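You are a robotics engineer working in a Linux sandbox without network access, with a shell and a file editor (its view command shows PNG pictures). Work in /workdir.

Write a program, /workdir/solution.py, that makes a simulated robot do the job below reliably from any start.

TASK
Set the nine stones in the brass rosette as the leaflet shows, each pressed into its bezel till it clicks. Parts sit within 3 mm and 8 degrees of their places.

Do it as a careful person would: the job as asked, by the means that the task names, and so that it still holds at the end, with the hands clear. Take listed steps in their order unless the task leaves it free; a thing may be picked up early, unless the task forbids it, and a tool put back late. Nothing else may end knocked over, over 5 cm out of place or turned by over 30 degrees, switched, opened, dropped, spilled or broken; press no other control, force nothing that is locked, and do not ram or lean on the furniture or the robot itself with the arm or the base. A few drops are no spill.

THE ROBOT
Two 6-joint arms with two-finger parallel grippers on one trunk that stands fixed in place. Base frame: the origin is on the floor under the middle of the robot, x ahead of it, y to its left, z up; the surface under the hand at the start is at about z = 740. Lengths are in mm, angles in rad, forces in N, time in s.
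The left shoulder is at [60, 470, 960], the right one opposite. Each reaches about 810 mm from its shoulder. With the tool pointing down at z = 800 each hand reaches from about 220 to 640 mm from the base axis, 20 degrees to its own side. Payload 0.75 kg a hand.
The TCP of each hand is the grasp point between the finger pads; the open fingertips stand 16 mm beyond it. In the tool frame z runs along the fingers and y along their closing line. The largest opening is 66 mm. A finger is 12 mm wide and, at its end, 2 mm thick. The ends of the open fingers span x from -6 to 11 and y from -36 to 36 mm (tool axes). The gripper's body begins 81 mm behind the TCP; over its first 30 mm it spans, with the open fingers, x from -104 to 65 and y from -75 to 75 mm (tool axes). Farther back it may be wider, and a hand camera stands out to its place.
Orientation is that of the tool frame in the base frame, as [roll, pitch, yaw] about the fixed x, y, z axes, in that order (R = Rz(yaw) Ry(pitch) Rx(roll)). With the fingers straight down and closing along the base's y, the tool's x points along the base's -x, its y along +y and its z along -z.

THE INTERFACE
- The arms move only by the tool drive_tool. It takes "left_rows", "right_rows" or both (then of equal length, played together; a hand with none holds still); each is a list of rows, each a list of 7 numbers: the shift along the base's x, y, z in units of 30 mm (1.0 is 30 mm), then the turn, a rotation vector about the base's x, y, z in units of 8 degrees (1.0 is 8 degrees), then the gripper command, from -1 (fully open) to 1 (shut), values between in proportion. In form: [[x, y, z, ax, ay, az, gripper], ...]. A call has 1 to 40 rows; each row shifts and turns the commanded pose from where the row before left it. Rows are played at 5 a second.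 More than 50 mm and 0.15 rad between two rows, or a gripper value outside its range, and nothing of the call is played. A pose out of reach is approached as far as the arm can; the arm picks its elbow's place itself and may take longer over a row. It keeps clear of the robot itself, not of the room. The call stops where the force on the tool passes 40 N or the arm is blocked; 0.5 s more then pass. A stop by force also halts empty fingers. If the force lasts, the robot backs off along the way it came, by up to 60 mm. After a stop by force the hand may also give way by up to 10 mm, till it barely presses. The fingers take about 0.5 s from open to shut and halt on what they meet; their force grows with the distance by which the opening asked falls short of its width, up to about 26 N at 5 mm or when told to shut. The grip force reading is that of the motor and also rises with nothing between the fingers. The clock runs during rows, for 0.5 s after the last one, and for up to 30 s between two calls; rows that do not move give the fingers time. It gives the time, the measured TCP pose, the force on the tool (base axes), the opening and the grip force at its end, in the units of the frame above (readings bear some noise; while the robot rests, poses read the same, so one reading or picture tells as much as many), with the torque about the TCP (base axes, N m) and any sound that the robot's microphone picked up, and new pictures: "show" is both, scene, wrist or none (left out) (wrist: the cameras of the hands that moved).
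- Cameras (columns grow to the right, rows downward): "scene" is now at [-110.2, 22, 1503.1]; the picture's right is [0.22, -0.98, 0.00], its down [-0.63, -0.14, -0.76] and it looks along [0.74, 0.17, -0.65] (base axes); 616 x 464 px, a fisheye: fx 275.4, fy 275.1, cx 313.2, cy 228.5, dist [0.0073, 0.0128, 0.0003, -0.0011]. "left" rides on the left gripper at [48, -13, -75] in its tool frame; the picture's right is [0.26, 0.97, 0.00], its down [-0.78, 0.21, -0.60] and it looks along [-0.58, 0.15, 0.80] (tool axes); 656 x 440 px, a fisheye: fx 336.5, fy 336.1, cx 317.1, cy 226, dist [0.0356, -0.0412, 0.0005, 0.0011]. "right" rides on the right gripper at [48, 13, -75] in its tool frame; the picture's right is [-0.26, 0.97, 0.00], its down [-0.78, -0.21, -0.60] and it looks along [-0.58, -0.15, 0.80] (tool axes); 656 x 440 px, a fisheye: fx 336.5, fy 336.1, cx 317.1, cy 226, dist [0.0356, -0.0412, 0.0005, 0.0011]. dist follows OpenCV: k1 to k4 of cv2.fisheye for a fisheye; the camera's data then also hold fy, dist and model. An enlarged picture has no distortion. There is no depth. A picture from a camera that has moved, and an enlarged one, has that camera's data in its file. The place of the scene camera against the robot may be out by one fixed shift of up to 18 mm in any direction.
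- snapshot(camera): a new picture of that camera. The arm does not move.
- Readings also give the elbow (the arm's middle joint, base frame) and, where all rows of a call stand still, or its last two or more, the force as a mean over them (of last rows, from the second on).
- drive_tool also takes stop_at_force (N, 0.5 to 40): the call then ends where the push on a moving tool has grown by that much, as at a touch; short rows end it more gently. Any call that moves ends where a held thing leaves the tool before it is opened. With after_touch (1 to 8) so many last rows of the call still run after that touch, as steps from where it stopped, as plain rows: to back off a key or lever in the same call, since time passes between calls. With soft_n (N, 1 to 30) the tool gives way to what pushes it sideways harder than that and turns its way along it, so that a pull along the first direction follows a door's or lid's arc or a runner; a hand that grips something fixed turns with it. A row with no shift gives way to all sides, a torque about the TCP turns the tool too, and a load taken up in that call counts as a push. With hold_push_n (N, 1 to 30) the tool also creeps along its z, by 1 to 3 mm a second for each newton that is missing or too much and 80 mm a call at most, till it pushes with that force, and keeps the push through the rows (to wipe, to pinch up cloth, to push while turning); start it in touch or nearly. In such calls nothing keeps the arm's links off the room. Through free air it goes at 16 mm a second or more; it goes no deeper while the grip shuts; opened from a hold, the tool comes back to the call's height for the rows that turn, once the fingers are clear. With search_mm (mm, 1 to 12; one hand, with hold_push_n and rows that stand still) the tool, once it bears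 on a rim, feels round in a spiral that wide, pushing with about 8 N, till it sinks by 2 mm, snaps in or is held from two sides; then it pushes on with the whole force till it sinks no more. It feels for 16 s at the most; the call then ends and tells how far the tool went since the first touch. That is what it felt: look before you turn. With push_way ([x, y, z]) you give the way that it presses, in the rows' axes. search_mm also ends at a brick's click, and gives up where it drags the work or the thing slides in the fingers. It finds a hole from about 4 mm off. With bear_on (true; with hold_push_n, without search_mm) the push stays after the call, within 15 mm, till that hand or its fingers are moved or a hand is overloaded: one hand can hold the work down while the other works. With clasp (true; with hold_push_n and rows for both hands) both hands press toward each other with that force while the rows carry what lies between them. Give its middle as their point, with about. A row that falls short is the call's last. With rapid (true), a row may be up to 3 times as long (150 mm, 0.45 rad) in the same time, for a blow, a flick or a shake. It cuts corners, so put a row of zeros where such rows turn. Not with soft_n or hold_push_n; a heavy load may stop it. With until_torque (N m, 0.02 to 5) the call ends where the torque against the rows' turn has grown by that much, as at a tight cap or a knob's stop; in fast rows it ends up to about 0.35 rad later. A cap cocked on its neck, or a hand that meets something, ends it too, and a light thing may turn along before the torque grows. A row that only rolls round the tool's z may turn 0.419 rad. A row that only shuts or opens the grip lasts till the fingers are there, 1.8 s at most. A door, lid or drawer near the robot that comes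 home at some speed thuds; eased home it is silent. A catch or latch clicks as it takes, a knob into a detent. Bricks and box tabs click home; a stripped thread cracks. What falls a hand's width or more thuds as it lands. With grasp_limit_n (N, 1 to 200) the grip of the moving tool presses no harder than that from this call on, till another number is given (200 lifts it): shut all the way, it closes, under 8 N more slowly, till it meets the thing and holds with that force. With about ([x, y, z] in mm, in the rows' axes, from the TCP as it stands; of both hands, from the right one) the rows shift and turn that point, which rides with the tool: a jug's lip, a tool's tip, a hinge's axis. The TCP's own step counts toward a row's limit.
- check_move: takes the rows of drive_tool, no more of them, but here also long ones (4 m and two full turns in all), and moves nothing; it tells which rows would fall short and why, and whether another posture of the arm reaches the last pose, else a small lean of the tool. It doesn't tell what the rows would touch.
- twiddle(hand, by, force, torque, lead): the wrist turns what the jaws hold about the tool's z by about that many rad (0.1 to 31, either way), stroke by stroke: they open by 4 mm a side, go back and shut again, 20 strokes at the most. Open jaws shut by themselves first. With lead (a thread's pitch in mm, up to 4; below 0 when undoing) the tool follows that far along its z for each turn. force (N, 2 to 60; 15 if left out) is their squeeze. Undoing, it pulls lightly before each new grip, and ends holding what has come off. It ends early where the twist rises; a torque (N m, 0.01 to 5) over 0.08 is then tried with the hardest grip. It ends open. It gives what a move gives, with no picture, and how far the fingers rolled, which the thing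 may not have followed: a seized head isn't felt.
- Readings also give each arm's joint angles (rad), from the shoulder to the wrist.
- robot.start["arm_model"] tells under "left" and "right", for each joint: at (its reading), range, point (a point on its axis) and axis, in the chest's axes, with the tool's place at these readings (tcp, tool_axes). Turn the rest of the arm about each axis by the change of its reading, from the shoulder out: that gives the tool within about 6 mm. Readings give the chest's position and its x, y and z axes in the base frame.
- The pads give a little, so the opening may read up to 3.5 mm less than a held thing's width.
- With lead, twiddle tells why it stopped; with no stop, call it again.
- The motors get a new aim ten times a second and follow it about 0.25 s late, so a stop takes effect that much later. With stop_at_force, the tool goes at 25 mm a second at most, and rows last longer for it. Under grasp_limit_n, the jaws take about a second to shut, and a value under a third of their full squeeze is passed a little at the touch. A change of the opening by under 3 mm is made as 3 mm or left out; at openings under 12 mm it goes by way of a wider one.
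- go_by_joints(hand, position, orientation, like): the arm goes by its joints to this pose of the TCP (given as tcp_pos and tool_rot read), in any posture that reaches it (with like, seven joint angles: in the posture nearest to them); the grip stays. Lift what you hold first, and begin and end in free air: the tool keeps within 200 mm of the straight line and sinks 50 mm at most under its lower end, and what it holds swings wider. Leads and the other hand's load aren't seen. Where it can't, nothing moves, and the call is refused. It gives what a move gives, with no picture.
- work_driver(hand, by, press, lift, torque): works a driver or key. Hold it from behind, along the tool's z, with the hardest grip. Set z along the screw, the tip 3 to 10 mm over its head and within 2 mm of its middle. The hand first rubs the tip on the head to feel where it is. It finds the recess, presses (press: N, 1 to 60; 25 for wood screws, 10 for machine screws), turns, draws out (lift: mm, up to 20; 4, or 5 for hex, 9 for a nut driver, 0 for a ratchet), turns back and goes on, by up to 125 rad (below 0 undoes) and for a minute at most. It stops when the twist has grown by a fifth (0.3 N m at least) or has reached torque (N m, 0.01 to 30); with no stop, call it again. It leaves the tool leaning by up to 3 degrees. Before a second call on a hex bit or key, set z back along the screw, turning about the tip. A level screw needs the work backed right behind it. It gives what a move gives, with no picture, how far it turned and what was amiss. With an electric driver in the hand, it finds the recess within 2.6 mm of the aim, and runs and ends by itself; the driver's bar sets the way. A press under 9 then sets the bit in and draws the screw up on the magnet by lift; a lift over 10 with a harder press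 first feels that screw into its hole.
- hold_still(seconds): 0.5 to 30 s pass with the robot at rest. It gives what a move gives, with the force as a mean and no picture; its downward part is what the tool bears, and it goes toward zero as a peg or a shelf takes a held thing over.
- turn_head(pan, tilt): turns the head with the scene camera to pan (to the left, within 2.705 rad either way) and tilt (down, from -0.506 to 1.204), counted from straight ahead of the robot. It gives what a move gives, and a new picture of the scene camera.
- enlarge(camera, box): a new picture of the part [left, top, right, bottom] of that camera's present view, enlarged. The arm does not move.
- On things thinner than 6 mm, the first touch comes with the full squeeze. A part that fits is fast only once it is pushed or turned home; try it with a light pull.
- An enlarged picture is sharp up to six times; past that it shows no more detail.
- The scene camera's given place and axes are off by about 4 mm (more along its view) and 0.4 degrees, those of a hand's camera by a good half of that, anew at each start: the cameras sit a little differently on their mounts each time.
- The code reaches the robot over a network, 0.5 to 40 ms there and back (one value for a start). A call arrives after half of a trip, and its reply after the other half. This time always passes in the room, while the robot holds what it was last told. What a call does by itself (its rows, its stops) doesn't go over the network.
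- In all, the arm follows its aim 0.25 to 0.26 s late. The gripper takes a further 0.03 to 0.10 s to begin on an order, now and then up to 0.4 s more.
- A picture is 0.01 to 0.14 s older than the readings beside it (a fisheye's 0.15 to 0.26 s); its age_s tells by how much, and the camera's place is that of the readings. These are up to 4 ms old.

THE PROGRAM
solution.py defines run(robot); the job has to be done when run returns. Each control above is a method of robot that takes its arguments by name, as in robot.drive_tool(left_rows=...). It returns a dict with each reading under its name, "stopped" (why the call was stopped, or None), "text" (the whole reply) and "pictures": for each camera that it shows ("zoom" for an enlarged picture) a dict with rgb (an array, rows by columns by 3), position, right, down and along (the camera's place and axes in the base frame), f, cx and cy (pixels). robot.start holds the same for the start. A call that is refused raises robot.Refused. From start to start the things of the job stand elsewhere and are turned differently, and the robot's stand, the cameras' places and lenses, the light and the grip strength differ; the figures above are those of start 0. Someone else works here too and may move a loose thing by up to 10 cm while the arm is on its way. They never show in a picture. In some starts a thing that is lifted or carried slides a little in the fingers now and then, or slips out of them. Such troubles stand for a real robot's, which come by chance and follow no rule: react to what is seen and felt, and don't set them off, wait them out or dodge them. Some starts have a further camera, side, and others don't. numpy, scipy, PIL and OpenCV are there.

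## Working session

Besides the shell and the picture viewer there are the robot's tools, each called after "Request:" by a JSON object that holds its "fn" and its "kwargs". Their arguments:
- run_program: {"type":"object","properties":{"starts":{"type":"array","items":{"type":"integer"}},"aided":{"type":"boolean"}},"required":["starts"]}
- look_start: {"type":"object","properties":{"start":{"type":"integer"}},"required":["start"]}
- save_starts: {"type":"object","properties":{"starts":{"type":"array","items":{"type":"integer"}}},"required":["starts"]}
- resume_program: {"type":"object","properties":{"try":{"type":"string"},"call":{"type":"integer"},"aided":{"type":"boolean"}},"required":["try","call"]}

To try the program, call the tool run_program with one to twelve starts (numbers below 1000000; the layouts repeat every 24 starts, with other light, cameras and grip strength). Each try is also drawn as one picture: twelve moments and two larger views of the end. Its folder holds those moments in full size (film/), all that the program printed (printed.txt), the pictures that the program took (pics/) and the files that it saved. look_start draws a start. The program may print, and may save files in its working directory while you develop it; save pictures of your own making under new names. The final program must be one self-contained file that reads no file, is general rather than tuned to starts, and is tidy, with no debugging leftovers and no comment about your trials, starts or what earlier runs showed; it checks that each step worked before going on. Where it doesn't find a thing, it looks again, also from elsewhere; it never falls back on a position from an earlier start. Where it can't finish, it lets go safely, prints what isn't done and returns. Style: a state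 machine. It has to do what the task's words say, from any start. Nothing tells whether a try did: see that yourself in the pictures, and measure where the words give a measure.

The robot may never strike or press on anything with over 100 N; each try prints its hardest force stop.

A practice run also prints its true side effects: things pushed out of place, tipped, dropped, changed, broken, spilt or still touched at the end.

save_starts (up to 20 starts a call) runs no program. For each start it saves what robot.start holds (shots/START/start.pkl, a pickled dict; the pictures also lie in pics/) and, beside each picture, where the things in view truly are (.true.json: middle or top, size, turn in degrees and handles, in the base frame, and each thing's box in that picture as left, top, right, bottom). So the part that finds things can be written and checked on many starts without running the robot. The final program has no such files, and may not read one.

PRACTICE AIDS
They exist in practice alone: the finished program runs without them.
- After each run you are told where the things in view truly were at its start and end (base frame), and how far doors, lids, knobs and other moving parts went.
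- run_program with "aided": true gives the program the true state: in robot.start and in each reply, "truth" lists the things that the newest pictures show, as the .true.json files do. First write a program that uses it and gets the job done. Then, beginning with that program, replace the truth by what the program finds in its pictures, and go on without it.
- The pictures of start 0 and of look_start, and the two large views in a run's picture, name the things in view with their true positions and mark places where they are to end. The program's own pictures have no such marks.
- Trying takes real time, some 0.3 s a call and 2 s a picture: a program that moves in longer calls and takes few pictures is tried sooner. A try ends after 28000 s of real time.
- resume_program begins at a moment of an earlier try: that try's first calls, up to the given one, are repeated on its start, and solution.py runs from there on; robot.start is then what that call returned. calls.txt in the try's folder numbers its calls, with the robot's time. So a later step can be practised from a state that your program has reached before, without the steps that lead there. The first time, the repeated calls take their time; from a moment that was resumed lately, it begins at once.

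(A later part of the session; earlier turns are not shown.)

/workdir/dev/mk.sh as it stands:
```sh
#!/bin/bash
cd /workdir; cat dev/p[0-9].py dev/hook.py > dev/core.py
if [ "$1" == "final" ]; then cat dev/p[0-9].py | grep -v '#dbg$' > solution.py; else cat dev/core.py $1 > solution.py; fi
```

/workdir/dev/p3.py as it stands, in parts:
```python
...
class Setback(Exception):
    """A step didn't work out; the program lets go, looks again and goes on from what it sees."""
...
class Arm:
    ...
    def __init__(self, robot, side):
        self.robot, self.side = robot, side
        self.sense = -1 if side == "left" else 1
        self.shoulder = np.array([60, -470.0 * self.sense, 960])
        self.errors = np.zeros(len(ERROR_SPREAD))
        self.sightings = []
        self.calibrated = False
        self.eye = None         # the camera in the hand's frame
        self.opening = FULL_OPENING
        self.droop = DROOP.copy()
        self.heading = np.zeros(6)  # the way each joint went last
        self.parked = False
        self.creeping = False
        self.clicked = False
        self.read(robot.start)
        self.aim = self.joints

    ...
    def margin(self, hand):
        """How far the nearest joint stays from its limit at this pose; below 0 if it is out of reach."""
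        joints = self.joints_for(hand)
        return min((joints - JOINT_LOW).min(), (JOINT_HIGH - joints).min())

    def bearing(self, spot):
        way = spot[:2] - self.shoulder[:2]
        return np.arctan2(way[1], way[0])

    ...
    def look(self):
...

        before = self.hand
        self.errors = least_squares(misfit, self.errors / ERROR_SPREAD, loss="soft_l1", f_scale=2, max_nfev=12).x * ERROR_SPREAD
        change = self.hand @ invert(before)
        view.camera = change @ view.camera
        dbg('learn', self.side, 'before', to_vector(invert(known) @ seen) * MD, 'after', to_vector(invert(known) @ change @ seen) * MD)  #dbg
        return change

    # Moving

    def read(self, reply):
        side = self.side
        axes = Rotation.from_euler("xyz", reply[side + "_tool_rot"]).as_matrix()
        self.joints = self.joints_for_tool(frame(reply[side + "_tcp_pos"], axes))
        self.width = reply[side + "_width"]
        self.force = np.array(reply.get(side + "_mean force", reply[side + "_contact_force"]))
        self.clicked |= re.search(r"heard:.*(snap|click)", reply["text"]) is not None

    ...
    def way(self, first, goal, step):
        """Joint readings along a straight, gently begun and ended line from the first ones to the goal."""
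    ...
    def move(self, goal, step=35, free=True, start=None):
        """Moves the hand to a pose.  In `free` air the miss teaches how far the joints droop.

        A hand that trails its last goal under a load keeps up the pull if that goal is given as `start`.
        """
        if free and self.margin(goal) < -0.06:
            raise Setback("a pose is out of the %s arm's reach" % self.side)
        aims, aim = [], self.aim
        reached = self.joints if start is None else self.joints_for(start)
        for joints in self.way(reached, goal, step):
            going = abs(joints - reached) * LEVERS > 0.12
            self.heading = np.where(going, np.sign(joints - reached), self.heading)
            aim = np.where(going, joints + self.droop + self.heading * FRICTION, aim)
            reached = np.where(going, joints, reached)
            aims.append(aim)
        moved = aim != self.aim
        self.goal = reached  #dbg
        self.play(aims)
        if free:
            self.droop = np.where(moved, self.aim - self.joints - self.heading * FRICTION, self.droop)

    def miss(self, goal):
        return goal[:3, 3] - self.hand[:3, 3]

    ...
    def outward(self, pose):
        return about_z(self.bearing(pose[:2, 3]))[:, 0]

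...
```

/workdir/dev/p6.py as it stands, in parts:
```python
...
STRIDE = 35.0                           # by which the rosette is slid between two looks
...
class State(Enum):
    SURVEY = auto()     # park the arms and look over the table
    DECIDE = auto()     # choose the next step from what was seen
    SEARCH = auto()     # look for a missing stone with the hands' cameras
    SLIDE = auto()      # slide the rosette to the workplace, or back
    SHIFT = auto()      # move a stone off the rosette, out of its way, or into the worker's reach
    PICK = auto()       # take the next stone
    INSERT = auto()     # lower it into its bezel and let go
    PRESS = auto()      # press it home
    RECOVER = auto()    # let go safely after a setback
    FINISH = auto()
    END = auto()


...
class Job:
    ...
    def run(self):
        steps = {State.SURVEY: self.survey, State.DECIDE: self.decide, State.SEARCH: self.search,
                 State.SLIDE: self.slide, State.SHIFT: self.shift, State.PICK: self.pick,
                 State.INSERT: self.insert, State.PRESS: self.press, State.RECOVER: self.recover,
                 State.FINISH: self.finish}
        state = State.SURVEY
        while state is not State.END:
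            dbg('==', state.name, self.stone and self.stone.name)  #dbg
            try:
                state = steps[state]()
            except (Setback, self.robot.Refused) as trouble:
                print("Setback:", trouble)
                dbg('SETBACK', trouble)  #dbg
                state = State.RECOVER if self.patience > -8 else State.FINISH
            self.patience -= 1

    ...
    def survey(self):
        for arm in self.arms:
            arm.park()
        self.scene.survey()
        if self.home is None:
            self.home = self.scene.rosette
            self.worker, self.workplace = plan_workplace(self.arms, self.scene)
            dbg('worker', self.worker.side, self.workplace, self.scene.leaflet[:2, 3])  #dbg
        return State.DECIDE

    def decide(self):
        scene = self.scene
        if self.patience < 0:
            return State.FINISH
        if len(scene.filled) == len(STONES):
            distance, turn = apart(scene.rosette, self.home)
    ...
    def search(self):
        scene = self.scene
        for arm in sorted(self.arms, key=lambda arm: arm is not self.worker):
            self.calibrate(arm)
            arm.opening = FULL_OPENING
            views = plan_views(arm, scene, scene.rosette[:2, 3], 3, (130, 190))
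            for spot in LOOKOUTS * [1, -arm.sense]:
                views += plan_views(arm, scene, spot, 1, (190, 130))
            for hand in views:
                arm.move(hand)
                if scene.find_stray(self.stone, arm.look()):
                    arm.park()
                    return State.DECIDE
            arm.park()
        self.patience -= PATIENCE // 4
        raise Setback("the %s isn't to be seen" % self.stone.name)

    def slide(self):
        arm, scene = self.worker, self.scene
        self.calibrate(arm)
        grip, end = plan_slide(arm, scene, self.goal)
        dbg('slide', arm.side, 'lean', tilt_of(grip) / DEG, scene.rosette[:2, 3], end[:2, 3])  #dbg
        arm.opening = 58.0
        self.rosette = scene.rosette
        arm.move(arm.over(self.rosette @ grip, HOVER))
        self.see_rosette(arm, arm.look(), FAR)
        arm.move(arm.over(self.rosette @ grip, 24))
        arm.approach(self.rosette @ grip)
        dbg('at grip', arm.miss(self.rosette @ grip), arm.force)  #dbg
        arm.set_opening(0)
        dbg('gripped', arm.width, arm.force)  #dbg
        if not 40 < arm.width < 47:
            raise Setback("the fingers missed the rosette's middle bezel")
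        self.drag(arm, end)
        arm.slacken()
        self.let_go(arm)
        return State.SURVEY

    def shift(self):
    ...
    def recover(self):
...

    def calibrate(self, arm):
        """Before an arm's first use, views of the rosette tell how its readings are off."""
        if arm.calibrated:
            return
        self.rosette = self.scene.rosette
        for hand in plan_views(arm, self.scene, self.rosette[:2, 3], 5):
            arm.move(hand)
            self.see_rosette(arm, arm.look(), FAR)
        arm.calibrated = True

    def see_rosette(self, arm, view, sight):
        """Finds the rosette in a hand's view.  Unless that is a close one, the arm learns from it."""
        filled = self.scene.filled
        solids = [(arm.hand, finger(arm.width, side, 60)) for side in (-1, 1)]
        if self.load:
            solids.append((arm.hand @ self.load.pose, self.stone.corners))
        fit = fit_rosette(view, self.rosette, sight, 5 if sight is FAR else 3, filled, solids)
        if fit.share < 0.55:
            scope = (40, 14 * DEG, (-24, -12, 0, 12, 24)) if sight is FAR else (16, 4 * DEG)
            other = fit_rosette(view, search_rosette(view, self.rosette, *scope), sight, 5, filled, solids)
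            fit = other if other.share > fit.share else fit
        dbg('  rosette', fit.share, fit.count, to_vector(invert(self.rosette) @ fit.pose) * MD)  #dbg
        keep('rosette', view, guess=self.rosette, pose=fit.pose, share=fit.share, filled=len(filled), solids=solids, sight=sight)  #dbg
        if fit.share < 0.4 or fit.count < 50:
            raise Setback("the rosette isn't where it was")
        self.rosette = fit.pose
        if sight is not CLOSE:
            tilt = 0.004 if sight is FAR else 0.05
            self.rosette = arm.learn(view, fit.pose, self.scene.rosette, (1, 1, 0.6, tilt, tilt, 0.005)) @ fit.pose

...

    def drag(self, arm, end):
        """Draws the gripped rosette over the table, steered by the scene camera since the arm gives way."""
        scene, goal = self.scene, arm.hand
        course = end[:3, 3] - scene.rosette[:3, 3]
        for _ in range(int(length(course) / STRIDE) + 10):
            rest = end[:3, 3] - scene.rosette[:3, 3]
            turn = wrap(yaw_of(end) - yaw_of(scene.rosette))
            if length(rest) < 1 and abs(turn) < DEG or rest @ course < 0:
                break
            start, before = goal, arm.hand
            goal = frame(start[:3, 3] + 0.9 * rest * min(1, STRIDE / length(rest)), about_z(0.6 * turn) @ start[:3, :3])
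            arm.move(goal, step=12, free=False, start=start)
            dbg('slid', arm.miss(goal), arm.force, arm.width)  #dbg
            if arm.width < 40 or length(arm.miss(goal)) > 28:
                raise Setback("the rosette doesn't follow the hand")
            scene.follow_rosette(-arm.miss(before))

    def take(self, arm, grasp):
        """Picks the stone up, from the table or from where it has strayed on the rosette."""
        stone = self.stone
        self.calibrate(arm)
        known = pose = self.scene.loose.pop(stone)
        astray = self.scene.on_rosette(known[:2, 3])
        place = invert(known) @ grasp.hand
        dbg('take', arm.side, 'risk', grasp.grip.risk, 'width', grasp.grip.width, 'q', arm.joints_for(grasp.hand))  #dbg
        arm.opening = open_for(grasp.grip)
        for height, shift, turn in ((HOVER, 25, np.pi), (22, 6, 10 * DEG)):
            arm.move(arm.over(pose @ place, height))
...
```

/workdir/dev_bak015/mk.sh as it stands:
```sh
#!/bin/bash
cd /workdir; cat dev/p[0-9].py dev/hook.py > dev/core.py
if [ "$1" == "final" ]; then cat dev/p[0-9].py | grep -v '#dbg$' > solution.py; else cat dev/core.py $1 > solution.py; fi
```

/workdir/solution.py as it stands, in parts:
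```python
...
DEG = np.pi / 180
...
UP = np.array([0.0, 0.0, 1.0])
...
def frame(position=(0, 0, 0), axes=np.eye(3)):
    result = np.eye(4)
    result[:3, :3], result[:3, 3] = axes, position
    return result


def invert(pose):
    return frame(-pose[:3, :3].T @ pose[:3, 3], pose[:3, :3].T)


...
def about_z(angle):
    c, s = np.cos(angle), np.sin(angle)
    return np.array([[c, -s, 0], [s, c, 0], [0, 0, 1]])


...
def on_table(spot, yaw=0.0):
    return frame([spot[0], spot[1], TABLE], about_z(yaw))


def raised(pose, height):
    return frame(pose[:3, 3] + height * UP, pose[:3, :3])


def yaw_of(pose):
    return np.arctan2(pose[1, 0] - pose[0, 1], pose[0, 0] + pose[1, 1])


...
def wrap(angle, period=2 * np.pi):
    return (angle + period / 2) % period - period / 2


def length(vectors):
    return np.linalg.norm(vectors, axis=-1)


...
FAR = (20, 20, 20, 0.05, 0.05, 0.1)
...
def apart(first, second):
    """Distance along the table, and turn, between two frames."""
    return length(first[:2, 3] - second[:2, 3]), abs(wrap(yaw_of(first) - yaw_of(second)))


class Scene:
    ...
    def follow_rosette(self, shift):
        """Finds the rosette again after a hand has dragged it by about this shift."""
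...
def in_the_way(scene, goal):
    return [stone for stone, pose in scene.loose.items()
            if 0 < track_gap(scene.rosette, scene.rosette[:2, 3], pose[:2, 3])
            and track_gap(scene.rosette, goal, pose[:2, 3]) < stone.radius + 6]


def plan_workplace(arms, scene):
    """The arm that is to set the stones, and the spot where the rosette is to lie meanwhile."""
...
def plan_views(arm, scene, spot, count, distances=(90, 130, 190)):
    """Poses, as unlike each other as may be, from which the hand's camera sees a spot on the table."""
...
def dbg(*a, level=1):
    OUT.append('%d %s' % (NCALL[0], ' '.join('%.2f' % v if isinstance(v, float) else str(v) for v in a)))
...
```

```bash
cd /workdir; cp -r dev dev_bak017; python3 - <<'E'
import re
p='dev/p6.py'; s=open(p).read()
def rep(a,b,n=1):
    global s
    assert s.count(a)>=1,a
    s=s.replace(a,b)
rep('''    DECIDE = auto()     # choose''','''    CALIBRATE = auto()  # learn from views of the rosette how an arm's readings are off
    DECIDE = auto()     # choose''')
rep('''        steps = {State.SURVEY: self.survey, State.DECIDE: self.decide, State.SEARCH: self.search,
                 State.SLIDE: self.slide, State.SHIFT: self.shift, State.PICK: self.pick,
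                 State.INSERT: self.insert, State.PRESS: self.press, State.RECOVER: self.recover,
                 State.FINISH: self.finish}
''','''        steps = {State.SURVEY: self.survey, State.CALIBRATE: self.calibrate, State.DECIDE: self.decide,
                 State.SEARCH: self.search, State.SLIDE: self.slide, State.SHIFT: self.shift,
                 State.PICK: self.pick, State.INSERT: self.insert, State.PRESS: self.press,
                 State.RECOVER: self.recover, State.FINISH: self.finish}
''')
rep('''        self.scene.survey()
        if self.home is None:
            self.home = self.scene.rosette
            self.worker, self.workplace = plan_workplace(self.arms, self.scene)
            dbg('worker', self.worker.side, self.workplace, self.scene.leaflet[:2, 3])  #dbg
        return State.DECIDE

    def decide(self):
        scene = self.scene
        if self.patience < 0:
            return State.FINISH
''','''        expected = self.scene.rosette
        self.scene.survey()
        for arm in self.arms:
            arm.confirm(expected is None or apart(expected, self.scene.rosette)[0] < 4)
        return State.DECIDE

    def calibrate(self):
        arm = next(arm for arm in self.arms if not arm.calibrated)
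        self.rosette = self.scene.rosette
        for hand in plan_views(arm, self.scene, self.rosette[:2, 3], 5):
            arm.move(hand)
            self.see_rosette(arm, arm.look(), FAR)
        arm.calibrated = True
        return State.SURVEY

    def decide(self):
        scene = self.scene
        if self.patience < 0:
            return State.FINISH
        if not all(arm.calibrated for arm in self.arms):
            return State.CALIBRATE
        if self.home is None:
            self.home = scene.rosette
            self.worker, self.workplace = plan_workplace(self.arms, scene)
            dbg('worker', self.worker.side, self.workplace, scene.leaflet[:2, 3])  #dbg
''')
rep('''            self.calibrate(arm)
            arm.opening = FULL''','''            arm.opening = FULL''')
rep('''        self.calibrate(arm)
        grip, end''','''        grip, end''')
rep('''        self.calibrate(arm)
        known =''','''        known =''')
i=s.index('    def calibrate(self, arm):'); j=s.index('    def see_rosette')
s=s[:i]+s[j:]
i=s.index('    def drag(self'); j=s.index('    def take(')
s=s[:i]+'''    def drag(self, arm, end):
        """Draws the gripped rosette over the table, steered by the scene camera since the arm gives way.

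        An arm that pushes outward also bears down, which would work the rim out of the fingers.
        So the hand aims higher as it feels that, and stops for a new grip if the rim has crept.
        """
        scene, goal = self.scene, arm.hand
        course = end[:3, 3] - scene.rosette[:3, 3]
        gripped = invert(scene.rosette) @ arm.hand
        ease = 6 * max(0.0, course @ arm.outward(goal) / max(length(course), 1))
        for _ in range(int(length(course) / STRIDE) + 10):
            rest = end[:3, 3] - scene.rosette[:3, 3]
            turn = wrap(yaw_of(end) - yaw_of(scene.rosette))
            crept = apart(scene.rosette @ gripped, arm.hand)[0]
            if length(rest) < 1 and abs(turn) < DEG or rest @ course < 0 or crept > 5.5:
                break
            start, before = raised(goal, ease), arm.hand
            step = 0.9 * rest * min(1, STRIDE / length(rest))
            goal = frame(start[:3, 3] + step, about_z(0.6 * turn) @ start[:3, :3])
            arm.move(goal, step=12, free=False, start=goal0 if False else raised(start, -ease))
            dbg('slid', arm.miss(goal), arm.force, arm.width, 'ease', ease, 'crept', crept, 'z', arm.hand[2, 3])  #dbg
            if arm.width < 40 or apart(arm.hand, goal)[0] > 28:
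                raise Setback("the rosette doesn't follow the hand")
            ease = np.clip(0.6 * (arm.force[2] + 1), -4, np.clip(14 - arm.miss(goal)[2], 0, 4))
            scene.follow_rosette(-arm.miss(before))

'''.replace('goal0 if False else ','')+s[j:]
open(p,'w').write(s)
p='dev/p3.py'; s=open(p).read()
rep('''        self.calibrated = False
''','''        self.calibrated = False
        self.confirmed = self.errors, self.sightings, self.calibrated
''')
rep('''    # Moving
''','''    def confirm(self, valid):
        """Keeps what was learnt since the last survey, or drops it because the rosette wasn't where it was thought."""
        if valid:
            self.confirmed = self.errors, self.sightings, self.calibrated
        self.errors, self.sightings, self.calibrated = self.confirmed

    # Moving
''')
open(p,'w').write(s)
E
cat > dev/e3.py <<'E'

def prepare(job):
    job.survey()
    while job.decide() is State.CALIBRATE:
        job.calibrate(); job.survey()

def experiment(robot):
    job = Job(robot); prepare(job)
    for s in in_the_way(job.scene, job.workplace):
        job.stone = s; job.shift(); job.survey()
    for goal in (on_table(job.workplace, yaw_of(job.home)), job.home):
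        job.goal = goal
        for k in range(5):
            try: job.slide()
            except Setback as e:
                print(e); dbg('SETBACK', e); job.recover()
            job.survey()
            d, t = apart(job.scene.rosette, goal)
            print('%.1f %.1f' % (d, t / DEG))
            if d < (1.5 if goal is job.home else 10): break
E
dev/mk.sh dev/e3.py; python3 -c "import ast;ast.parse(open('solution.py').read())"; grep -n "def drag" -A28 dev/p6.py
```

```text
285:    def drag(self, arm, end):
286-        """Draws the gripped rosette over the table, steered by the scene camera since the arm gives way.
287-
288-        An arm that pushes outward also bears down, which would work the rim out of the fingers.
289-        So the hand aims higher as it feels that, and stops for a new grip if the rim has crept.
290-        """
291-        scene, goal = self.scene, arm.hand
292-        course = end[:3, 3] - scene.rosette[:3, 3]
293-        gripped = invert(scene.rosette) @ arm.hand
294-        ease = 6 * max(0.0, course @ arm.outward(goal) / max(length(course), 1))
295-        for _ in range(int(length(course) / STRIDE) + 10):
296-            rest = end[:3, 3] - scene.rosette[:3, 3]
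297-            turn = wrap(yaw_of(end) - yaw_of(scene.rosette))
298-            crept = apart(scene.rosette @ gripped, arm.hand)[0]
299-            if length(rest) < 1 and abs(turn) < DEG or rest @ course < 0 or crept > 5.5:
300-                break
301-            start, before = raised(goal, ease), arm.hand
302-            step = 0.9 * rest * min(1, STRIDE / length(rest))
303-            goal = frame(start[:3, 3] + step, about_z(0.6 * turn) @ start[:3, :3])
304-            arm.move(goal, step=12, free=False, start=raised(start, -ease))
305-            dbg('slid', arm.miss(goal), arm.force, arm.width, 'ease', ease, 'crept', crept, 'z', arm.hand[2, 3])  #dbg
306-            if arm.width < 40 or apart(arm.hand, goal)[0] > 28:
307-                raise Setback("the rosette doesn't follow the hand")
308-            ease = np.clip(0.6 * (arm.force[2] + 1), -4, np.clip(14 - arm.miss(goal)[2], 0, 4))
309-            scene.follow_rosette(-arm.miss(before))
310-
311-    def take(self, arm, grasp):
312-        """Picks the stone up, from the table or from where it has strayed on the rosette."""
313-        stone = self.stone
```

Request:
{"fn": "run_program", "kwargs": {"starts": [7,31,28]}}

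```text
start 7: the program ran to its end; ended at 29 s after 23 calls; force stops 0; side effects: none; picture: runs/018_start7/film.png
truly, at the start (base frame, mm): turquoise drop stone middle [350.0, 355.0, 748.0], turned -2.0 degrees; carnelian square stone middle [605.0, -103.0, 749.0], turned 1.0 degrees; lapis oval stone middle [491.0, -229.0, 749.0], turned -159.0 degrees; citrine triangle stone middle [469.0, 274.0, 749.0], turned -45.0 degrees; jade oblong stone middle [347.0, 14.0, 749.0], turned 13.0 degrees; rose quartz marquise stone middle [456.0, 169.0, 749.0], turned 68.0 degrees; onyx hexagon stone middle [619.0, 183.0, 749.0], turned 97.0 degrees; amethyst trapeze stone middle [668.0, 76.0, 748.0], turned 78.0 degrees; glass eye cabochon middle [602.0, 238.0, 749.0], turned -89.0 degrees; brass rosette middle [520.0, 40.0, 745.0], turned -90.0 degrees
truly, at the end (base frame, mm): turquoise drop stone middle [350.0, 355.0, 748.0], turned -2.0 degrees; carnelian square stone middle [605.0, -103.0, 749.0], turned 1.0 degrees; lapis oval stone middle [491.0, -229.0, 749.0], turned -159.0 degrees; citrine triangle stone middle [469.0, 274.0, 749.0], turned -45.0 degrees; jade oblong stone middle [347.0, 14.0, 749.0], turned 13.0 degrees; rose quartz marquise stone middle [456.0, 169.0, 749.0], turned 68.0 degrees; onyx hexagon stone middle [619.0, 183.0, 749.0], turned 97.0 degrees; amethyst trapeze stone middle [668.0, 76.0, 748.0], turned 78.0 degrees; glass eye cabochon middle [602.0, 238.0, 749.0], turned -89.0 degrees; brass rosette middle [520.0, 40.0, 745.0], turned -90.0 degrees; wall charm leaflet middle [804.0, 64.0, 873.0], turned -90.0 degrees
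Traceback (most recent call last):
  File "solution.py", line 1592, in run
    try: (globals().get('experiment') or _main)(Rec(robot))
         ~~~~~~~~~~~~~~~~~~~~~~~~~~~~~~~~~~~~~~^^^^^^^^^^^^
  File "solution.py", line 1604, in experiment
    job = Job(robot); prepare(job)
                      ~~~~~~~^^^^^
  File "solution.py", line 1601, in prepare
    job.calibrate(); job.survey()
    ~~~~~~~~~~~~~^^
  File "solution.py", line 1277, in calibrate
    arm.move(hand)
    ~~~~~~~~^^^^^^
  File "solution.py", line 815, in move
    raise Setback("a pose is out of the %s arm's reach" % self.side)
<run_path>.Setback: a pose is out of the left arm's reach

start 31: the program ran to its end; ended at 69 s after 40 calls; force stops 0; side effects: none; picture: runs/018_start31/film.png
truly, at the start (base frame, mm): turquoise drop stone middle [350.0, 355.0, 748.0], turned -2.0 degrees; carnelian square stone middle [605.0, -103.0, 749.0], turned 1.0 degrees; lapis oval stone middle [491.0, -229.0, 749.0], turned -159.0 degrees; citrine triangle stone middle [469.0, 274.0, 749.0], turned -45.0 degrees; jade oblong stone middle [347.0, 14.0, 749.0], turned 13.0 degrees; rose quartz marquise stone middle [456.0, 169.0, 749.0], turned 68.0 degrees; onyx hexagon stone middle [619.0, 183.0, 749.0], turned 97.0 degrees; amethyst trapeze stone middle [668.0, 76.0, 748.0], turned 78.0 degrees; glass eye cabochon middle [602.0, 238.0, 749.0], turned -89.0 degrees; brass rosette middle [520.0, 40.0, 745.0], turned -90.0 degrees
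truly, at the end (base frame, mm): turquoise drop stone middle [350.0, 355.0, 748.0], turned -2.0 degrees; lapis oval stone middle [491.0, -229.0, 749.0], turned -159.0 degrees; citrine triangle stone middle [469.0, 274.0, 749.0], turned -45.0 degrees; jade oblong stone middle [347.0, 14.0, 749.0], turned 13.0 degrees; rose quartz marquise stone middle [538.0, 201.0, 749.0], turned 116.0 degrees; onyx hexagon stone middle [619.0, 183.0, 749.0], turned 97.0 degrees; amethyst trapeze stone middle [668.0, 76.0, 748.0], turned 78.0 degrees; glass eye cabochon middle [602.0, 238.0, 749.0], turned -89.0 degrees; brass rosette middle [520.0, 40.0, 745.0], turned -90.0 degrees; wall charm leaflet middle [804.0, 64.0, 873.0], turned -90.0 degrees
Traceback (most recent call last):
  File "solution.py", line 1592, in run
    try: (globals().get('experiment') or _main)(Rec(robot))
         ~~~~~~~~~~~~~~~~~~~~~~~~~~~~~~~~~~~~~~^^^^^^^^^^^^
  File "solution.py", line 1606, in experiment
    job.stone = s; job.shift(); job.survey()
                   ~~~~~~~~~^^
  File "solution.py", line 1357, in shift
    self.take(arm, grasp)
    ~~~~~~~~~^^^^^^^^^^^^
  File "solution.py", line 1523, in take
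    raise Setback("the %s isn't where it was" % stone.name)
<run_path>.Setback: the rose quartz marquise isn't where it was

start 28: the program ran to its end; ended at 218 s after 189 calls; force stops 0; side effects: none; picture: runs/018_start28/film.png
truly, at the start (base frame, mm): turquoise drop stone middle [326.0, 115.0, 748.0], turned 81.0 degrees; carnelian square stone middle [645.0, -229.0, 749.0], turned 37.0 degrees; lapis oval stone middle [554.0, -242.0, 749.0], turned 164.0 degrees; citrine triangle stone middle [462.0, 329.0, 749.0], turned 70.0 degrees; jade oblong stone middle [561.0, 138.0, 749.0], turned -165.0 degrees; rose quartz marquise stone middle [318.0, -222.0, 749.0], turned -76.0 degrees; onyx hexagon stone middle [505.0, 146.0, 749.0], turned 176.0 degrees; amethyst trapeze stone middle [365.0, -169.0, 748.0], turned -116.0 degrees; glass eye cabochon middle [389.0, 51.0, 749.0], turned -131.0 degrees; brass rosette middle [570.0, -10.0, 745.0], turned -90.0 degrees
truly, at the end (base frame, mm): turquoise drop stone middle [326.0, 115.0, 748.0], turned 81.0 degrees; carnelian square stone middle [645.0, -229.0, 749.0], turned 37.0 degrees; lapis oval stone middle [554.0, -242.0, 749.0], turned 164.0 degrees; citrine triangle stone middle [462.0, 329.0, 749.0], turned 70.0 degrees; jade oblong stone middle [561.0, 138.0, 749.0], turned -165.0 degrees; rose quartz marquise stone middle [318.0, -222.0, 749.0], turned -76.0 degrees; onyx hexagon stone middle [505.0, 146.0, 749.0], turned 176.0 degrees; amethyst trapeze stone middle [277.0, -157.0, 748.0], turned -105.0 degrees; glass eye cabochon middle [389.0, 51.0, 749.0], turned -131.0 degrees
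43.6 0.1
2.1 0.4
13.2 0.0
1.5 0.1
```

```bash
cd /workdir; grep -E "^[0-9]+ (slide|slid|follow|SETBACK|at grip|gripped|worker|scene rosette)" runs/018_start28/dbg.txt | cut -c1-170; grep -E "learn" runs/018_start7/dbg.txt | cut -c1-200
```

```text
5 scene rosette 0.98 [571.63 -18.52 747.23  -0.02  -0.17  -0.41]
39 worker right [ 435. -150.] [748.17 -27.34]
51 at grip [ 0.6  -0.09  0.62] [0.8 0.2 2. ]
52 gripped 18.90 of 20.16 [ 0.49 -0.23  2.98]
69 slide right lean 25.00 [571.63 -18.52] [ 435. -150.]
81 at grip [-0.33  0.56 -0.6 ] [-6.5 -7.   4. ]
82 gripped 43.20 [-4.46 -4.11  3.83]
83 slid [-1.58 -1.67 -0.07] [ 9.09  8.63 -2.95] 43.20 ease 0.00 crept 0.00 z 748.05
84 follow 0.82 702 [ 1.59  0.28  0.01 -0.   -0.    0.15] [552.1  -38.42] -0.26
85 slid [-0.89 -2.35 -1.6 ] [ 7.96  7.3  -3.16] 43.20 ease -1.17 crept 1.61 z 748.42
86 follow 0.80 681 [ 0.72  0.82  0.05  0.   -0.    0.38] [529.33 -58.66] 0.12
87 slid [-1.29 -3.64 -2.75] [ 6.81  6.77 -3.25] 43.20 ease -1.30 crept 2.56 z 748.27
88 follow 0.85 698 [ 0.94  0.94  0.03  0.   -0.    0.1 ] [508.04 -78.33] 0.23
89 slid [-1.03 -4.52 -4.15] [ 6.37  5.96 -3.79] 43.20 ease -1.35 crept 3.84 z 748.32
90 follow 0.87 705 [ 0.52  0.21  0.04  0.   -0.   -0.54] [485.81 -99.3 ] -0.31
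91 slid [-2.06 -6.19 -5.96] [ 5.56  6.09 -2.89] 43.20 ease -1.67 crept 4.39 z 748.46
92 follow 0.84 695 [ 1.26  0.78 -0.01  0.    0.   -0.24] [ 465.81 -119.1 ] -0.55
98 slide right lean 0.00 [ 465.81 -119.1 ] [ 435. -150.]
110 at grip [ 0.29 -0.05 -0.09] [1.  0.4 3. ]
111 gripped 43.20 [ 0.59 -0.9   6.09]
112 slid [-0.14 -3.47 -0.16] [ 7.36  6.79 -2.4 ] 43.20 ease 0.00 crept 0.00 z 745.75
113 follow 0.95 732 [ 0.96  0.06  0.07 -0.   -0.    0.4 ] [ 444.67 -137.88] -0.16
114 slid [ 1.49 -5.04 -1.1 ] [ 6.64  6.46 -2.18] 43.20 ease -0.84 crept 0.96 z 745.84
115 follow 0.95 718 [ 0.69  0.54  0.03 -0.   -0.    0.25] [ 435.03 -146.69] 0.09
116 slid [ 2.7  -6.31 -1.91] [ 6.22  6.81 -1.71] 43.20 ease -0.71 crept 1.76 z 745.95
117 follow 0.95 720 [-0.04  0.22  0.01 -0.   -0.   -0.13] [ 433.75 -148.17] -0.03
118 slid [ 3.82 -7.86 -2.34] [ 5.35  7.24 -0.7 ] 43.20 ease -0.43 crept 1.81 z 745.95
119 follow 0.95 716 [-0.02  0.06  0.02 -0.   -0.    0.01] [ 433.73 -148.21] -0.03
120 slid [ 5.14 -9.11 -2.14] [ 5.42  7.62 -0.77] 43.20 ease 0.18 crept 1.82 z 745.94
121 follow 0.95 719 [-0.33 -0.23  0.06 -0.   -0.   -0.02] [ 433.23 -148.8 ] -0.04
127 slide right lean 25.00 [ 433.23 -148.8 ] [571.63 -18.52]
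142 at grip [-0.51 -0.42 -0.41] [-0.8 -0.2  4.8]
143 gripped 43.20 [-0.51 -1.3   5.99]
144 slid [4.34 4.37 6.05] [-5.82 -5.06  0.06] 43.20 ease 5.99 crept 0.00 z 747.95
145 follow 0.88 729 [-0.62 -0.19  0.04  0.   -0.   -0.08] [ 451.2  -131.76] -0.13
146 slid [5.12 5.78 6.81] [-6.46 -6.43  0.72] 43.20 ease 0.64 crept 0.65 z 747.83
147 follow 0.84 709 [-1.92 -1.59  0.09  0.   -0.   -0.21] [ 471.45 -113.17] -0.33
148 slid [5.2  5.35 7.65] [-6.34 -5.84  0.45] 43.20 ease 1.03 crept 3.10 z 748.02
149 follow 0.83 709 [ 0.41 -0.06  0.05  0.   -0.   -0.12] [494.67 -91.18] -0.45
150 slid [4.93 5.08 8.74] [-6.53 -6.25  0.28] 43.20 ease 0.87 crept 2.81 z 747.80
151 follow 0.84 718 [ 0.3   0.37  0.   -0.    0.    0.05] [518.15 -68.91] -0.40
152 slid [4.78 4.93 9.33] [-8.25 -7.78  0.84] 43.20 ease 0.77 crept 2.35 z 747.98
153 follow 0.82 718 [-2.07 -1.4   0.08  0.   -0.    0.04] [539.15 -48.54] -0.36
154 slid [ 4.31  4.26 10.36] [-9.64 -8.69  0.56] 43.20 ease 1.10 crept 4.84 z 748.05
155 follow 0.83 705 [-1.12 -1.07  0.05  0.   -0.    0.02] [561.62 -27.55] -0.34
162 scene rosette 0.98 [561.75 -27.24 740.04  -0.    -0.    -0.43]
162 slide right lean 30.00 [561.75 -27.24] [571.63 -18.52]
174 at grip [-0.37 -0.65 -0.24] [2.2 1.8 6.8]
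175 gripped 43.20 [0.78 0.8  4.68]
176 slid [4.01 4.19 5.87] [-8.57 -8.03  1.65] 43.20 ease 6.00 crept 0.00 z 748.28
177 follow 0.81 691 [ 0.4  -0.62  0.05  0.   -0.    0.1 ] [567.02 -24.2 ] -0.33
178 slid [3.57 5.26 7.37] [-8.66 -8.58  0.55] 43.20 ease 1.59 crept 0.73 z 748.37
179 follow 0.82 698 [ 0.12 -0.17  0.02  0.   -0.   -0.09] [571.73 -20.33] -0.42
180 slid [3.19 6.6  8.2 ] [-9.08 -9.01 -0.03] 43.20 ease 0.93 crept 0.94 z 748.46
181 follow 0.82 699 [-0.   -0.01  0.01  0.   -0.   -0.02] [572.01 -20.05] -0.44
182 slid [2.02 7.27 8.99] [-8.97 -9.18 -0.12] 43.20 ease 0.58 crept 0.95 z 748.26
183 follow 0.81 696 [ 0.06  0.08  0.    0.   -0.   -0.02] [572.89 -19.26] -0.46
17 learn left before [14.93  7.83 -1.28  1.75  0.45  0.72] after [ 0.07 -0.05  0.01  0.03  0.02  0.  ]
19 learn left before [ 1.56  0.55  0.21  0.01  0.1  -0.03] after [ 0.16  0.13 -0.    0.    0.02 -0.03]
21 learn left before [-0.83  0.57 -0.8  -0.5  -0.11 -0.15] after [-0.03  0.04 -0.32 -0.12 -0.16 -0.04]
23 learn left before [ 0.26  0.09  0.47 -0.   -0.05  0.04] after [ 0.09  0.14  0.14  0.02 -0.01  0.03]
```

```bash
cd /workdir; python3 - <<'E'
p='dev/p6.py'; s=open(p).read()
def rep(a,b,n=1):
    global s
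    assert s.count(a)>=1,a
    s=s.replace(a,b)
rep('''            if length(rest) < 1 and abs(turn) < DEG or rest @ course < 0 or crept > 5.5:
                break
            start, before = raised(goal, ease), arm.hand
            step = 0.9 * rest * min(1, STRIDE / length(rest))
            goal = frame(start[:3, 3] + step, about_z(0.6 * turn) @ start[:3, :3])
            arm.move(goal, step=12, free=False, start=raised(start, -ease))
''','''            if length(rest) < 1 and abs(turn) < DEG or rest @ course < 0 or crept > 4.8:
                break
            start, before = goal, arm.hand
            step = 0.9 * rest * min(1, STRIDE / length(rest)) + ease * UP
            goal = frame(start[:3, 3] + step, about_z(0.6 * turn) @ start[:3, :3])
            arm.move(goal, step=12, free=False, start=start)
''')
rep('''            ease = np.clip(0.6 * (arm.force[2] + 1), -4, np.clip(14 - arm.miss(goal)[2], 0, 4))
''','''            ease = np.clip(min(0.6 * arm.force[2], 14 - arm.miss(goal)[2]), 0, 4)
''')
rep('''        for hand in plan_views(arm, self.scene, self.rosette[:2, 3], 5):
            arm.move(hand)
            self.see_rosette(arm, arm.look(), FAR)
''','''        for hand in filter(arm.reaches, plan_views(arm, self.scene, self.rosette[:2, 3], 5)):
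            arm.move(hand)
            self.see_rosette(arm, arm.look(), FAR)
''')
open(p,'w').write(s)
p='dev/p3.py'; s=open(p).read()
rep('''    def bearing(self, spot):''','''    def reaches(self, hand):
        return self.margin(hand) > -0.06

    def bearing(self, spot):''')
rep('''        if free and self.margin(goal) < -0.06:''','''        if free and not self.reaches(goal):''')
open(p,'w').write(s)
E
dev/mk.sh; python3 -c "import ast;ast.parse(open('solution.py').read())"
```

```text
(no output)
```

Request:
{"fn": "run_program", "kwargs": {"starts": [31,32,33,34,35,7]}}

```text
start 31: the program ran to its end; ended at 958 s after 875 calls; force stops 0; side effects: none; picture: runs/019_start31/film.png
truly, at the start (base frame, mm): turquoise drop stone middle [350.0, 355.0, 748.0], turned -2.0 degrees; carnelian square stone middle [605.0, -103.0, 749.0], turned 1.0 degrees; lapis oval stone middle [491.0, -229.0, 749.0], turned -159.0 degrees; citrine triangle stone middle [469.0, 274.0, 749.0], turned -45.0 degrees; jade oblong stone middle [347.0, 14.0, 749.0], turned 13.0 degrees; rose quartz marquise stone middle [456.0, 169.0, 749.0], turned 68.0 degrees; onyx hexagon stone middle [619.0, 183.0, 749.0], turned 97.0 degrees; amethyst trapeze stone middle [668.0, 76.0, 748.0], turned 78.0 degrees; glass eye cabochon middle [602.0, 238.0, 749.0], turned -89.0 degrees; brass rosette middle [520.0, 40.0, 745.0], turned -90.0 degrees
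truly, at the end (base frame, mm): turquoise drop stone middle [578.0, 41.0, 754.0], turned -90.0 degrees; carnelian square stone middle [556.0, -6.0, 754.0], turned 0.0 degrees; lapis oval stone middle [509.0, -25.0, 754.0], turned -92.0 degrees; citrine triangle stone middle [464.0, -5.0, 754.0], turned -90.0 degrees; jade oblong stone middle [443.0, 41.0, 754.0], turned -90.0 degrees; rose quartz marquise stone middle [463.0, 87.0, 754.0], turned 91.0 degrees; onyx hexagon stone middle [509.0, 107.0, 754.0], turned 90.0 degrees; amethyst trapeze stone middle [557.0, 89.0, 754.0], turned -90.0 degrees; glass eye cabochon middle [509.0, 41.0, 754.0], turned 41.0 degrees
All nine stones have clicked in.
The rosette lies 1 mm from where it lay at first.

start 32: the program ran to its end; ended at 881 s after 841 calls; force stops 0; side effects: none; picture: runs/019_start32/film.png
truly, at the start (base frame, mm): turquoise drop stone middle [496.0, -246.0, 748.0], turned -87.0 degrees; carnelian square stone middle [435.0, -248.0, 749.0], turned 142.0 degrees; lapis oval stone middle [330.0, -29.0, 749.0], turned 141.0 degrees; citrine triangle stone middle [486.0, 103.0, 749.0], turned -116.0 degrees; jade oblong stone middle [381.0, 130.0, 749.0], turned -120.0 degrees; rose quartz marquise stone middle [499.0, -344.0, 749.0], turned -143.0 degrees; onyx hexagon stone middle [588.0, 92.0, 749.0], turned 56.0 degrees; amethyst trapeze stone middle [616.0, -427.0, 748.0], turned 97.0 degrees; glass eye cabochon middle [377.0, -180.0, 749.0], turned -91.0 degrees; brass rosette middle [520.0, -110.0, 745.0], turned -90.0 degrees
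truly, at the end (base frame, mm): turquoise drop stone middle [579.0, -108.0, 754.0], turned -91.0 degrees; carnelian square stone middle [558.0, -155.0, 754.0], turned -180.0 degrees; lapis oval stone middle [511.0, -175.0, 754.0], turned 90.0 degrees; citrine triangle stone middle [465.0, -158.0, 754.0], turned 150.0 degrees; jade oblong stone middle [445.0, -109.0, 754.0], turned -90.0 degrees; rose quartz marquise stone middle [464.0, -62.0, 754.0], turned -90.0 degrees; onyx hexagon stone middle [510.0, -43.0, 754.0], turned 31.0 degrees; amethyst trapeze stone middle [558.0, -60.0, 754.0], turned -89.0 degrees; glass eye cabochon middle [511.0, -109.0, 754.0], turned -97.0 degrees
Setback: the glass eye isn't where it was
Setback: the rose quartz marquise has slid in the fingers
All nine stones have clicked in.
The rosette lies 1 mm from where it lay at first.

start 33: the program ran to its end; ended at 873 s after 832 calls; force stops 0; side effects: none; picture: runs/019_start33/film.png
truly, at the start (base frame, mm): turquoise drop stone middle [488.0, 131.0, 748.0], turned -154.0 degrees; carnelian square stone middle [589.0, -287.0, 749.0], turned -111.0 degrees; lapis oval stone middle [283.0, -176.0, 749.0], turned -21.0 degrees; citrine triangle stone middle [252.0, 27.0, 749.0], turned 82.0 degrees; jade oblong stone middle [350.0, 36.0, 749.0], turned -54.0 degrees; rose quartz marquise stone middle [367.0, -117.0, 749.0], turned -3.0 degrees; onyx hexagon stone middle [543.0, 263.0, 749.0], turned 87.0 degrees; amethyst trapeze stone middle [348.0, -283.0, 748.0], turned 131.0 degrees; glass eye cabochon middle [675.0, 184.0, 749.0], turned -9.0 degrees; brass rosette middle [520.0, -60.0, 745.0], turned -90.0 degrees
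truly, at the end (base frame, mm): turquoise drop stone middle [578.0, -60.0, 754.0], turned -91.0 degrees; carnelian square stone middle [557.0, -107.0, 754.0], turned -90.0 degrees; lapis oval stone middle [511.0, -126.0, 754.0], turned 91.0 degrees; citrine triangle stone middle [462.0, -107.0, 754.0], turned 30.0 degrees; jade oblong stone middle [444.0, -61.0, 754.0], turned -90.0 degrees; rose quartz marquise stone middle [463.0, -14.0, 754.0], turned -89.0 degrees; onyx hexagon stone middle [510.0, 6.0, 754.0], turned 30.0 degrees; amethyst trapeze stone middle [558.0, -12.0, 754.0], turned -90.0 degrees; glass eye cabochon middle [510.0, -60.0, 754.0], turned -64.0 degrees
Setback: the amethyst trapeze has slid in the fingers
All nine stones have clicked in.
The rosette lies 0 mm from where it lay at first.

start 34: the program ran to its end; ended at 894 s after 858 calls; force stops 0; side effects: none; picture: runs/019_start34/film.png
truly, at the start (base frame, mm): turquoise drop stone middle [349.0, -40.0, 748.0], turned -120.0 degrees; carnelian square stone middle [611.0, -141.0, 749.0], turned -23.0 degrees; lapis oval stone middle [397.0, -176.0, 749.0], turned 121.0 degrees; citrine triangle stone middle [625.0, 306.0, 749.0], turned -120.0 degrees; jade oblong stone middle [676.0, 166.0, 749.0], turned -133.0 degrees; rose quartz marquise stone middle [330.0, 60.0, 749.0], turned 33.0 degrees; onyx hexagon stone middle [356.0, 128.0, 749.0], turned 98.0 degrees; amethyst trapeze stone middle [502.0, -189.0, 748.0], turned -45.0 degrees; glass eye cabochon middle [456.0, 292.0, 749.0], turned -8.0 degrees; brass rosette middle [520.0, 40.0, 745.0], turned -90.0 degrees
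truly, at the end (base frame, mm): turquoise drop stone middle [579.0, 41.0, 754.0], turned -89.0 degrees; carnelian square stone middle [557.0, -6.0, 754.0], turned 0.0 degrees; lapis oval stone middle [511.0, -25.0, 754.0], turned 91.0 degrees; citrine triangle stone middle [465.0, -8.0, 754.0], turned 150.0 degrees; jade oblong stone middle [445.0, 41.0, 754.0], turned 91.0 degrees; rose quartz marquise stone middle [464.0, 87.0, 754.0], turned 91.0 degrees; onyx hexagon stone middle [511.0, 107.0, 754.0], turned 90.0 degrees; amethyst trapeze stone middle [559.0, 89.0, 754.0], turned -90.0 degrees; glass eye cabochon middle [511.0, 41.0, 754.0], turned -33.0 degrees
Setback: the lapis oval isn't where it was
Setback: the amethyst trapeze has slid in the fingers
All nine stones have clicked in.
The rosette lies 1 mm from where it lay at first.

start 35: the program ran to its end; ended at 811 s after 787 calls; force stops 0; side effects: none; picture: runs/019_start35/film.png
truly, at the start (base frame, mm): turquoise drop stone middle [414.0, 275.0, 748.0], turned -147.0 degrees; carnelian square stone middle [367.0, -126.0, 749.0], turned -158.0 degrees; lapis oval stone middle [291.0, 6.0, 749.0], turned -160.0 degrees; citrine triangle stone middle [414.0, 345.0, 749.0], turned 11.0 degrees; jade oblong stone middle [500.0, -105.0, 749.0], turned 159.0 degrees; rose quartz marquise stone middle [573.0, -219.0, 749.0], turned 32.0 degrees; onyx hexagon stone middle [342.0, 82.0, 749.0], turned -62.0 degrees; amethyst trapeze stone middle [477.0, 200.0, 748.0], turned -82.0 degrees; glass eye cabochon middle [586.0, 240.0, 749.0], turned 116.0 degrees; brass rosette middle [520.0, 40.0, 745.0], turned -90.0 degrees
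truly, at the end (base frame, mm): turquoise drop stone middle [578.0, 40.0, 754.0], turned -89.0 degrees; carnelian square stone middle [557.0, -6.0, 754.0], turned -90.0 degrees; lapis oval stone middle [510.0, -26.0, 754.0], turned 90.0 degrees; citrine triangle stone middle [462.0, -6.0, 754.0], turned 30.0 degrees; jade oblong stone middle [444.0, 40.0, 754.0], turned 90.0 degrees; rose quartz marquise stone middle [463.0, 87.0, 754.0], turned 90.0 degrees; onyx hexagon stone middle [510.0, 106.0, 754.0], turned -90.0 degrees; amethyst trapeze stone middle [558.0, 88.0, 754.0], turned -90.0 degrees; glass eye cabochon middle [510.0, 40.0, 754.0], turned 101.0 degrees
All nine stones have clicked in.
The rosette lies 0 mm from where it lay at first.

start 7: the program ran to its end; ended at 1030 s after 971 calls; force stops 0; side effects: none; picture: runs/019_start7/film.png
truly, at the start (base frame, mm): turquoise drop stone middle [350.0, 355.0, 748.0], turned -2.0 degrees; carnelian square stone middle [605.0, -103.0, 749.0], turned 1.0 degrees; lapis oval stone middle [491.0, -229.0, 749.0], turned -159.0 degrees; citrine triangle stone middle [469.0, 274.0, 749.0], turned -45.0 degrees; jade oblong stone middle [347.0, 14.0, 749.0], turned 13.0 degrees; rose quartz marquise stone middle [456.0, 169.0, 749.0], turned 68.0 degrees; onyx hexagon stone middle [619.0, 183.0, 749.0], turned 97.0 degrees; amethyst trapeze stone middle [668.0, 76.0, 748.0], turned 78.0 degrees; glass eye cabochon middle [602.0, 238.0, 749.0], turned -89.0 degrees; brass rosette middle [520.0, 40.0, 745.0], turned -90.0 degrees
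truly, at the end (base frame, mm): turquoise drop stone middle [579.0, 41.0, 754.0], turned -90.0 degrees; carnelian square stone middle [557.0, -6.0, 754.0], turned 0.0 degrees; lapis oval stone middle [511.0, -26.0, 754.0], turned -91.0 degrees; citrine triangle stone middle [465.0, -5.0, 754.0], turned -90.0 degrees; jade oblong stone middle [444.0, 40.0, 754.0], turned -90.0 degrees; rose quartz marquise stone middle [463.0, 87.0, 754.0], turned 91.0 degrees; onyx hexagon stone middle [510.0, 106.0, 754.0], turned 90.0 degrees; amethyst trapeze stone middle [558.0, 89.0, 754.0], turned -90.0 degrees; glass eye cabochon middle [510.0, 40.0, 754.0], turned 51.0 degrees
Setback: the carnelian square has slid in the fingers
Setback: the carnelian square has slid in the fingers
All nine stones have clicked in.
The rosette lies 0 mm from where it lay at first.
```

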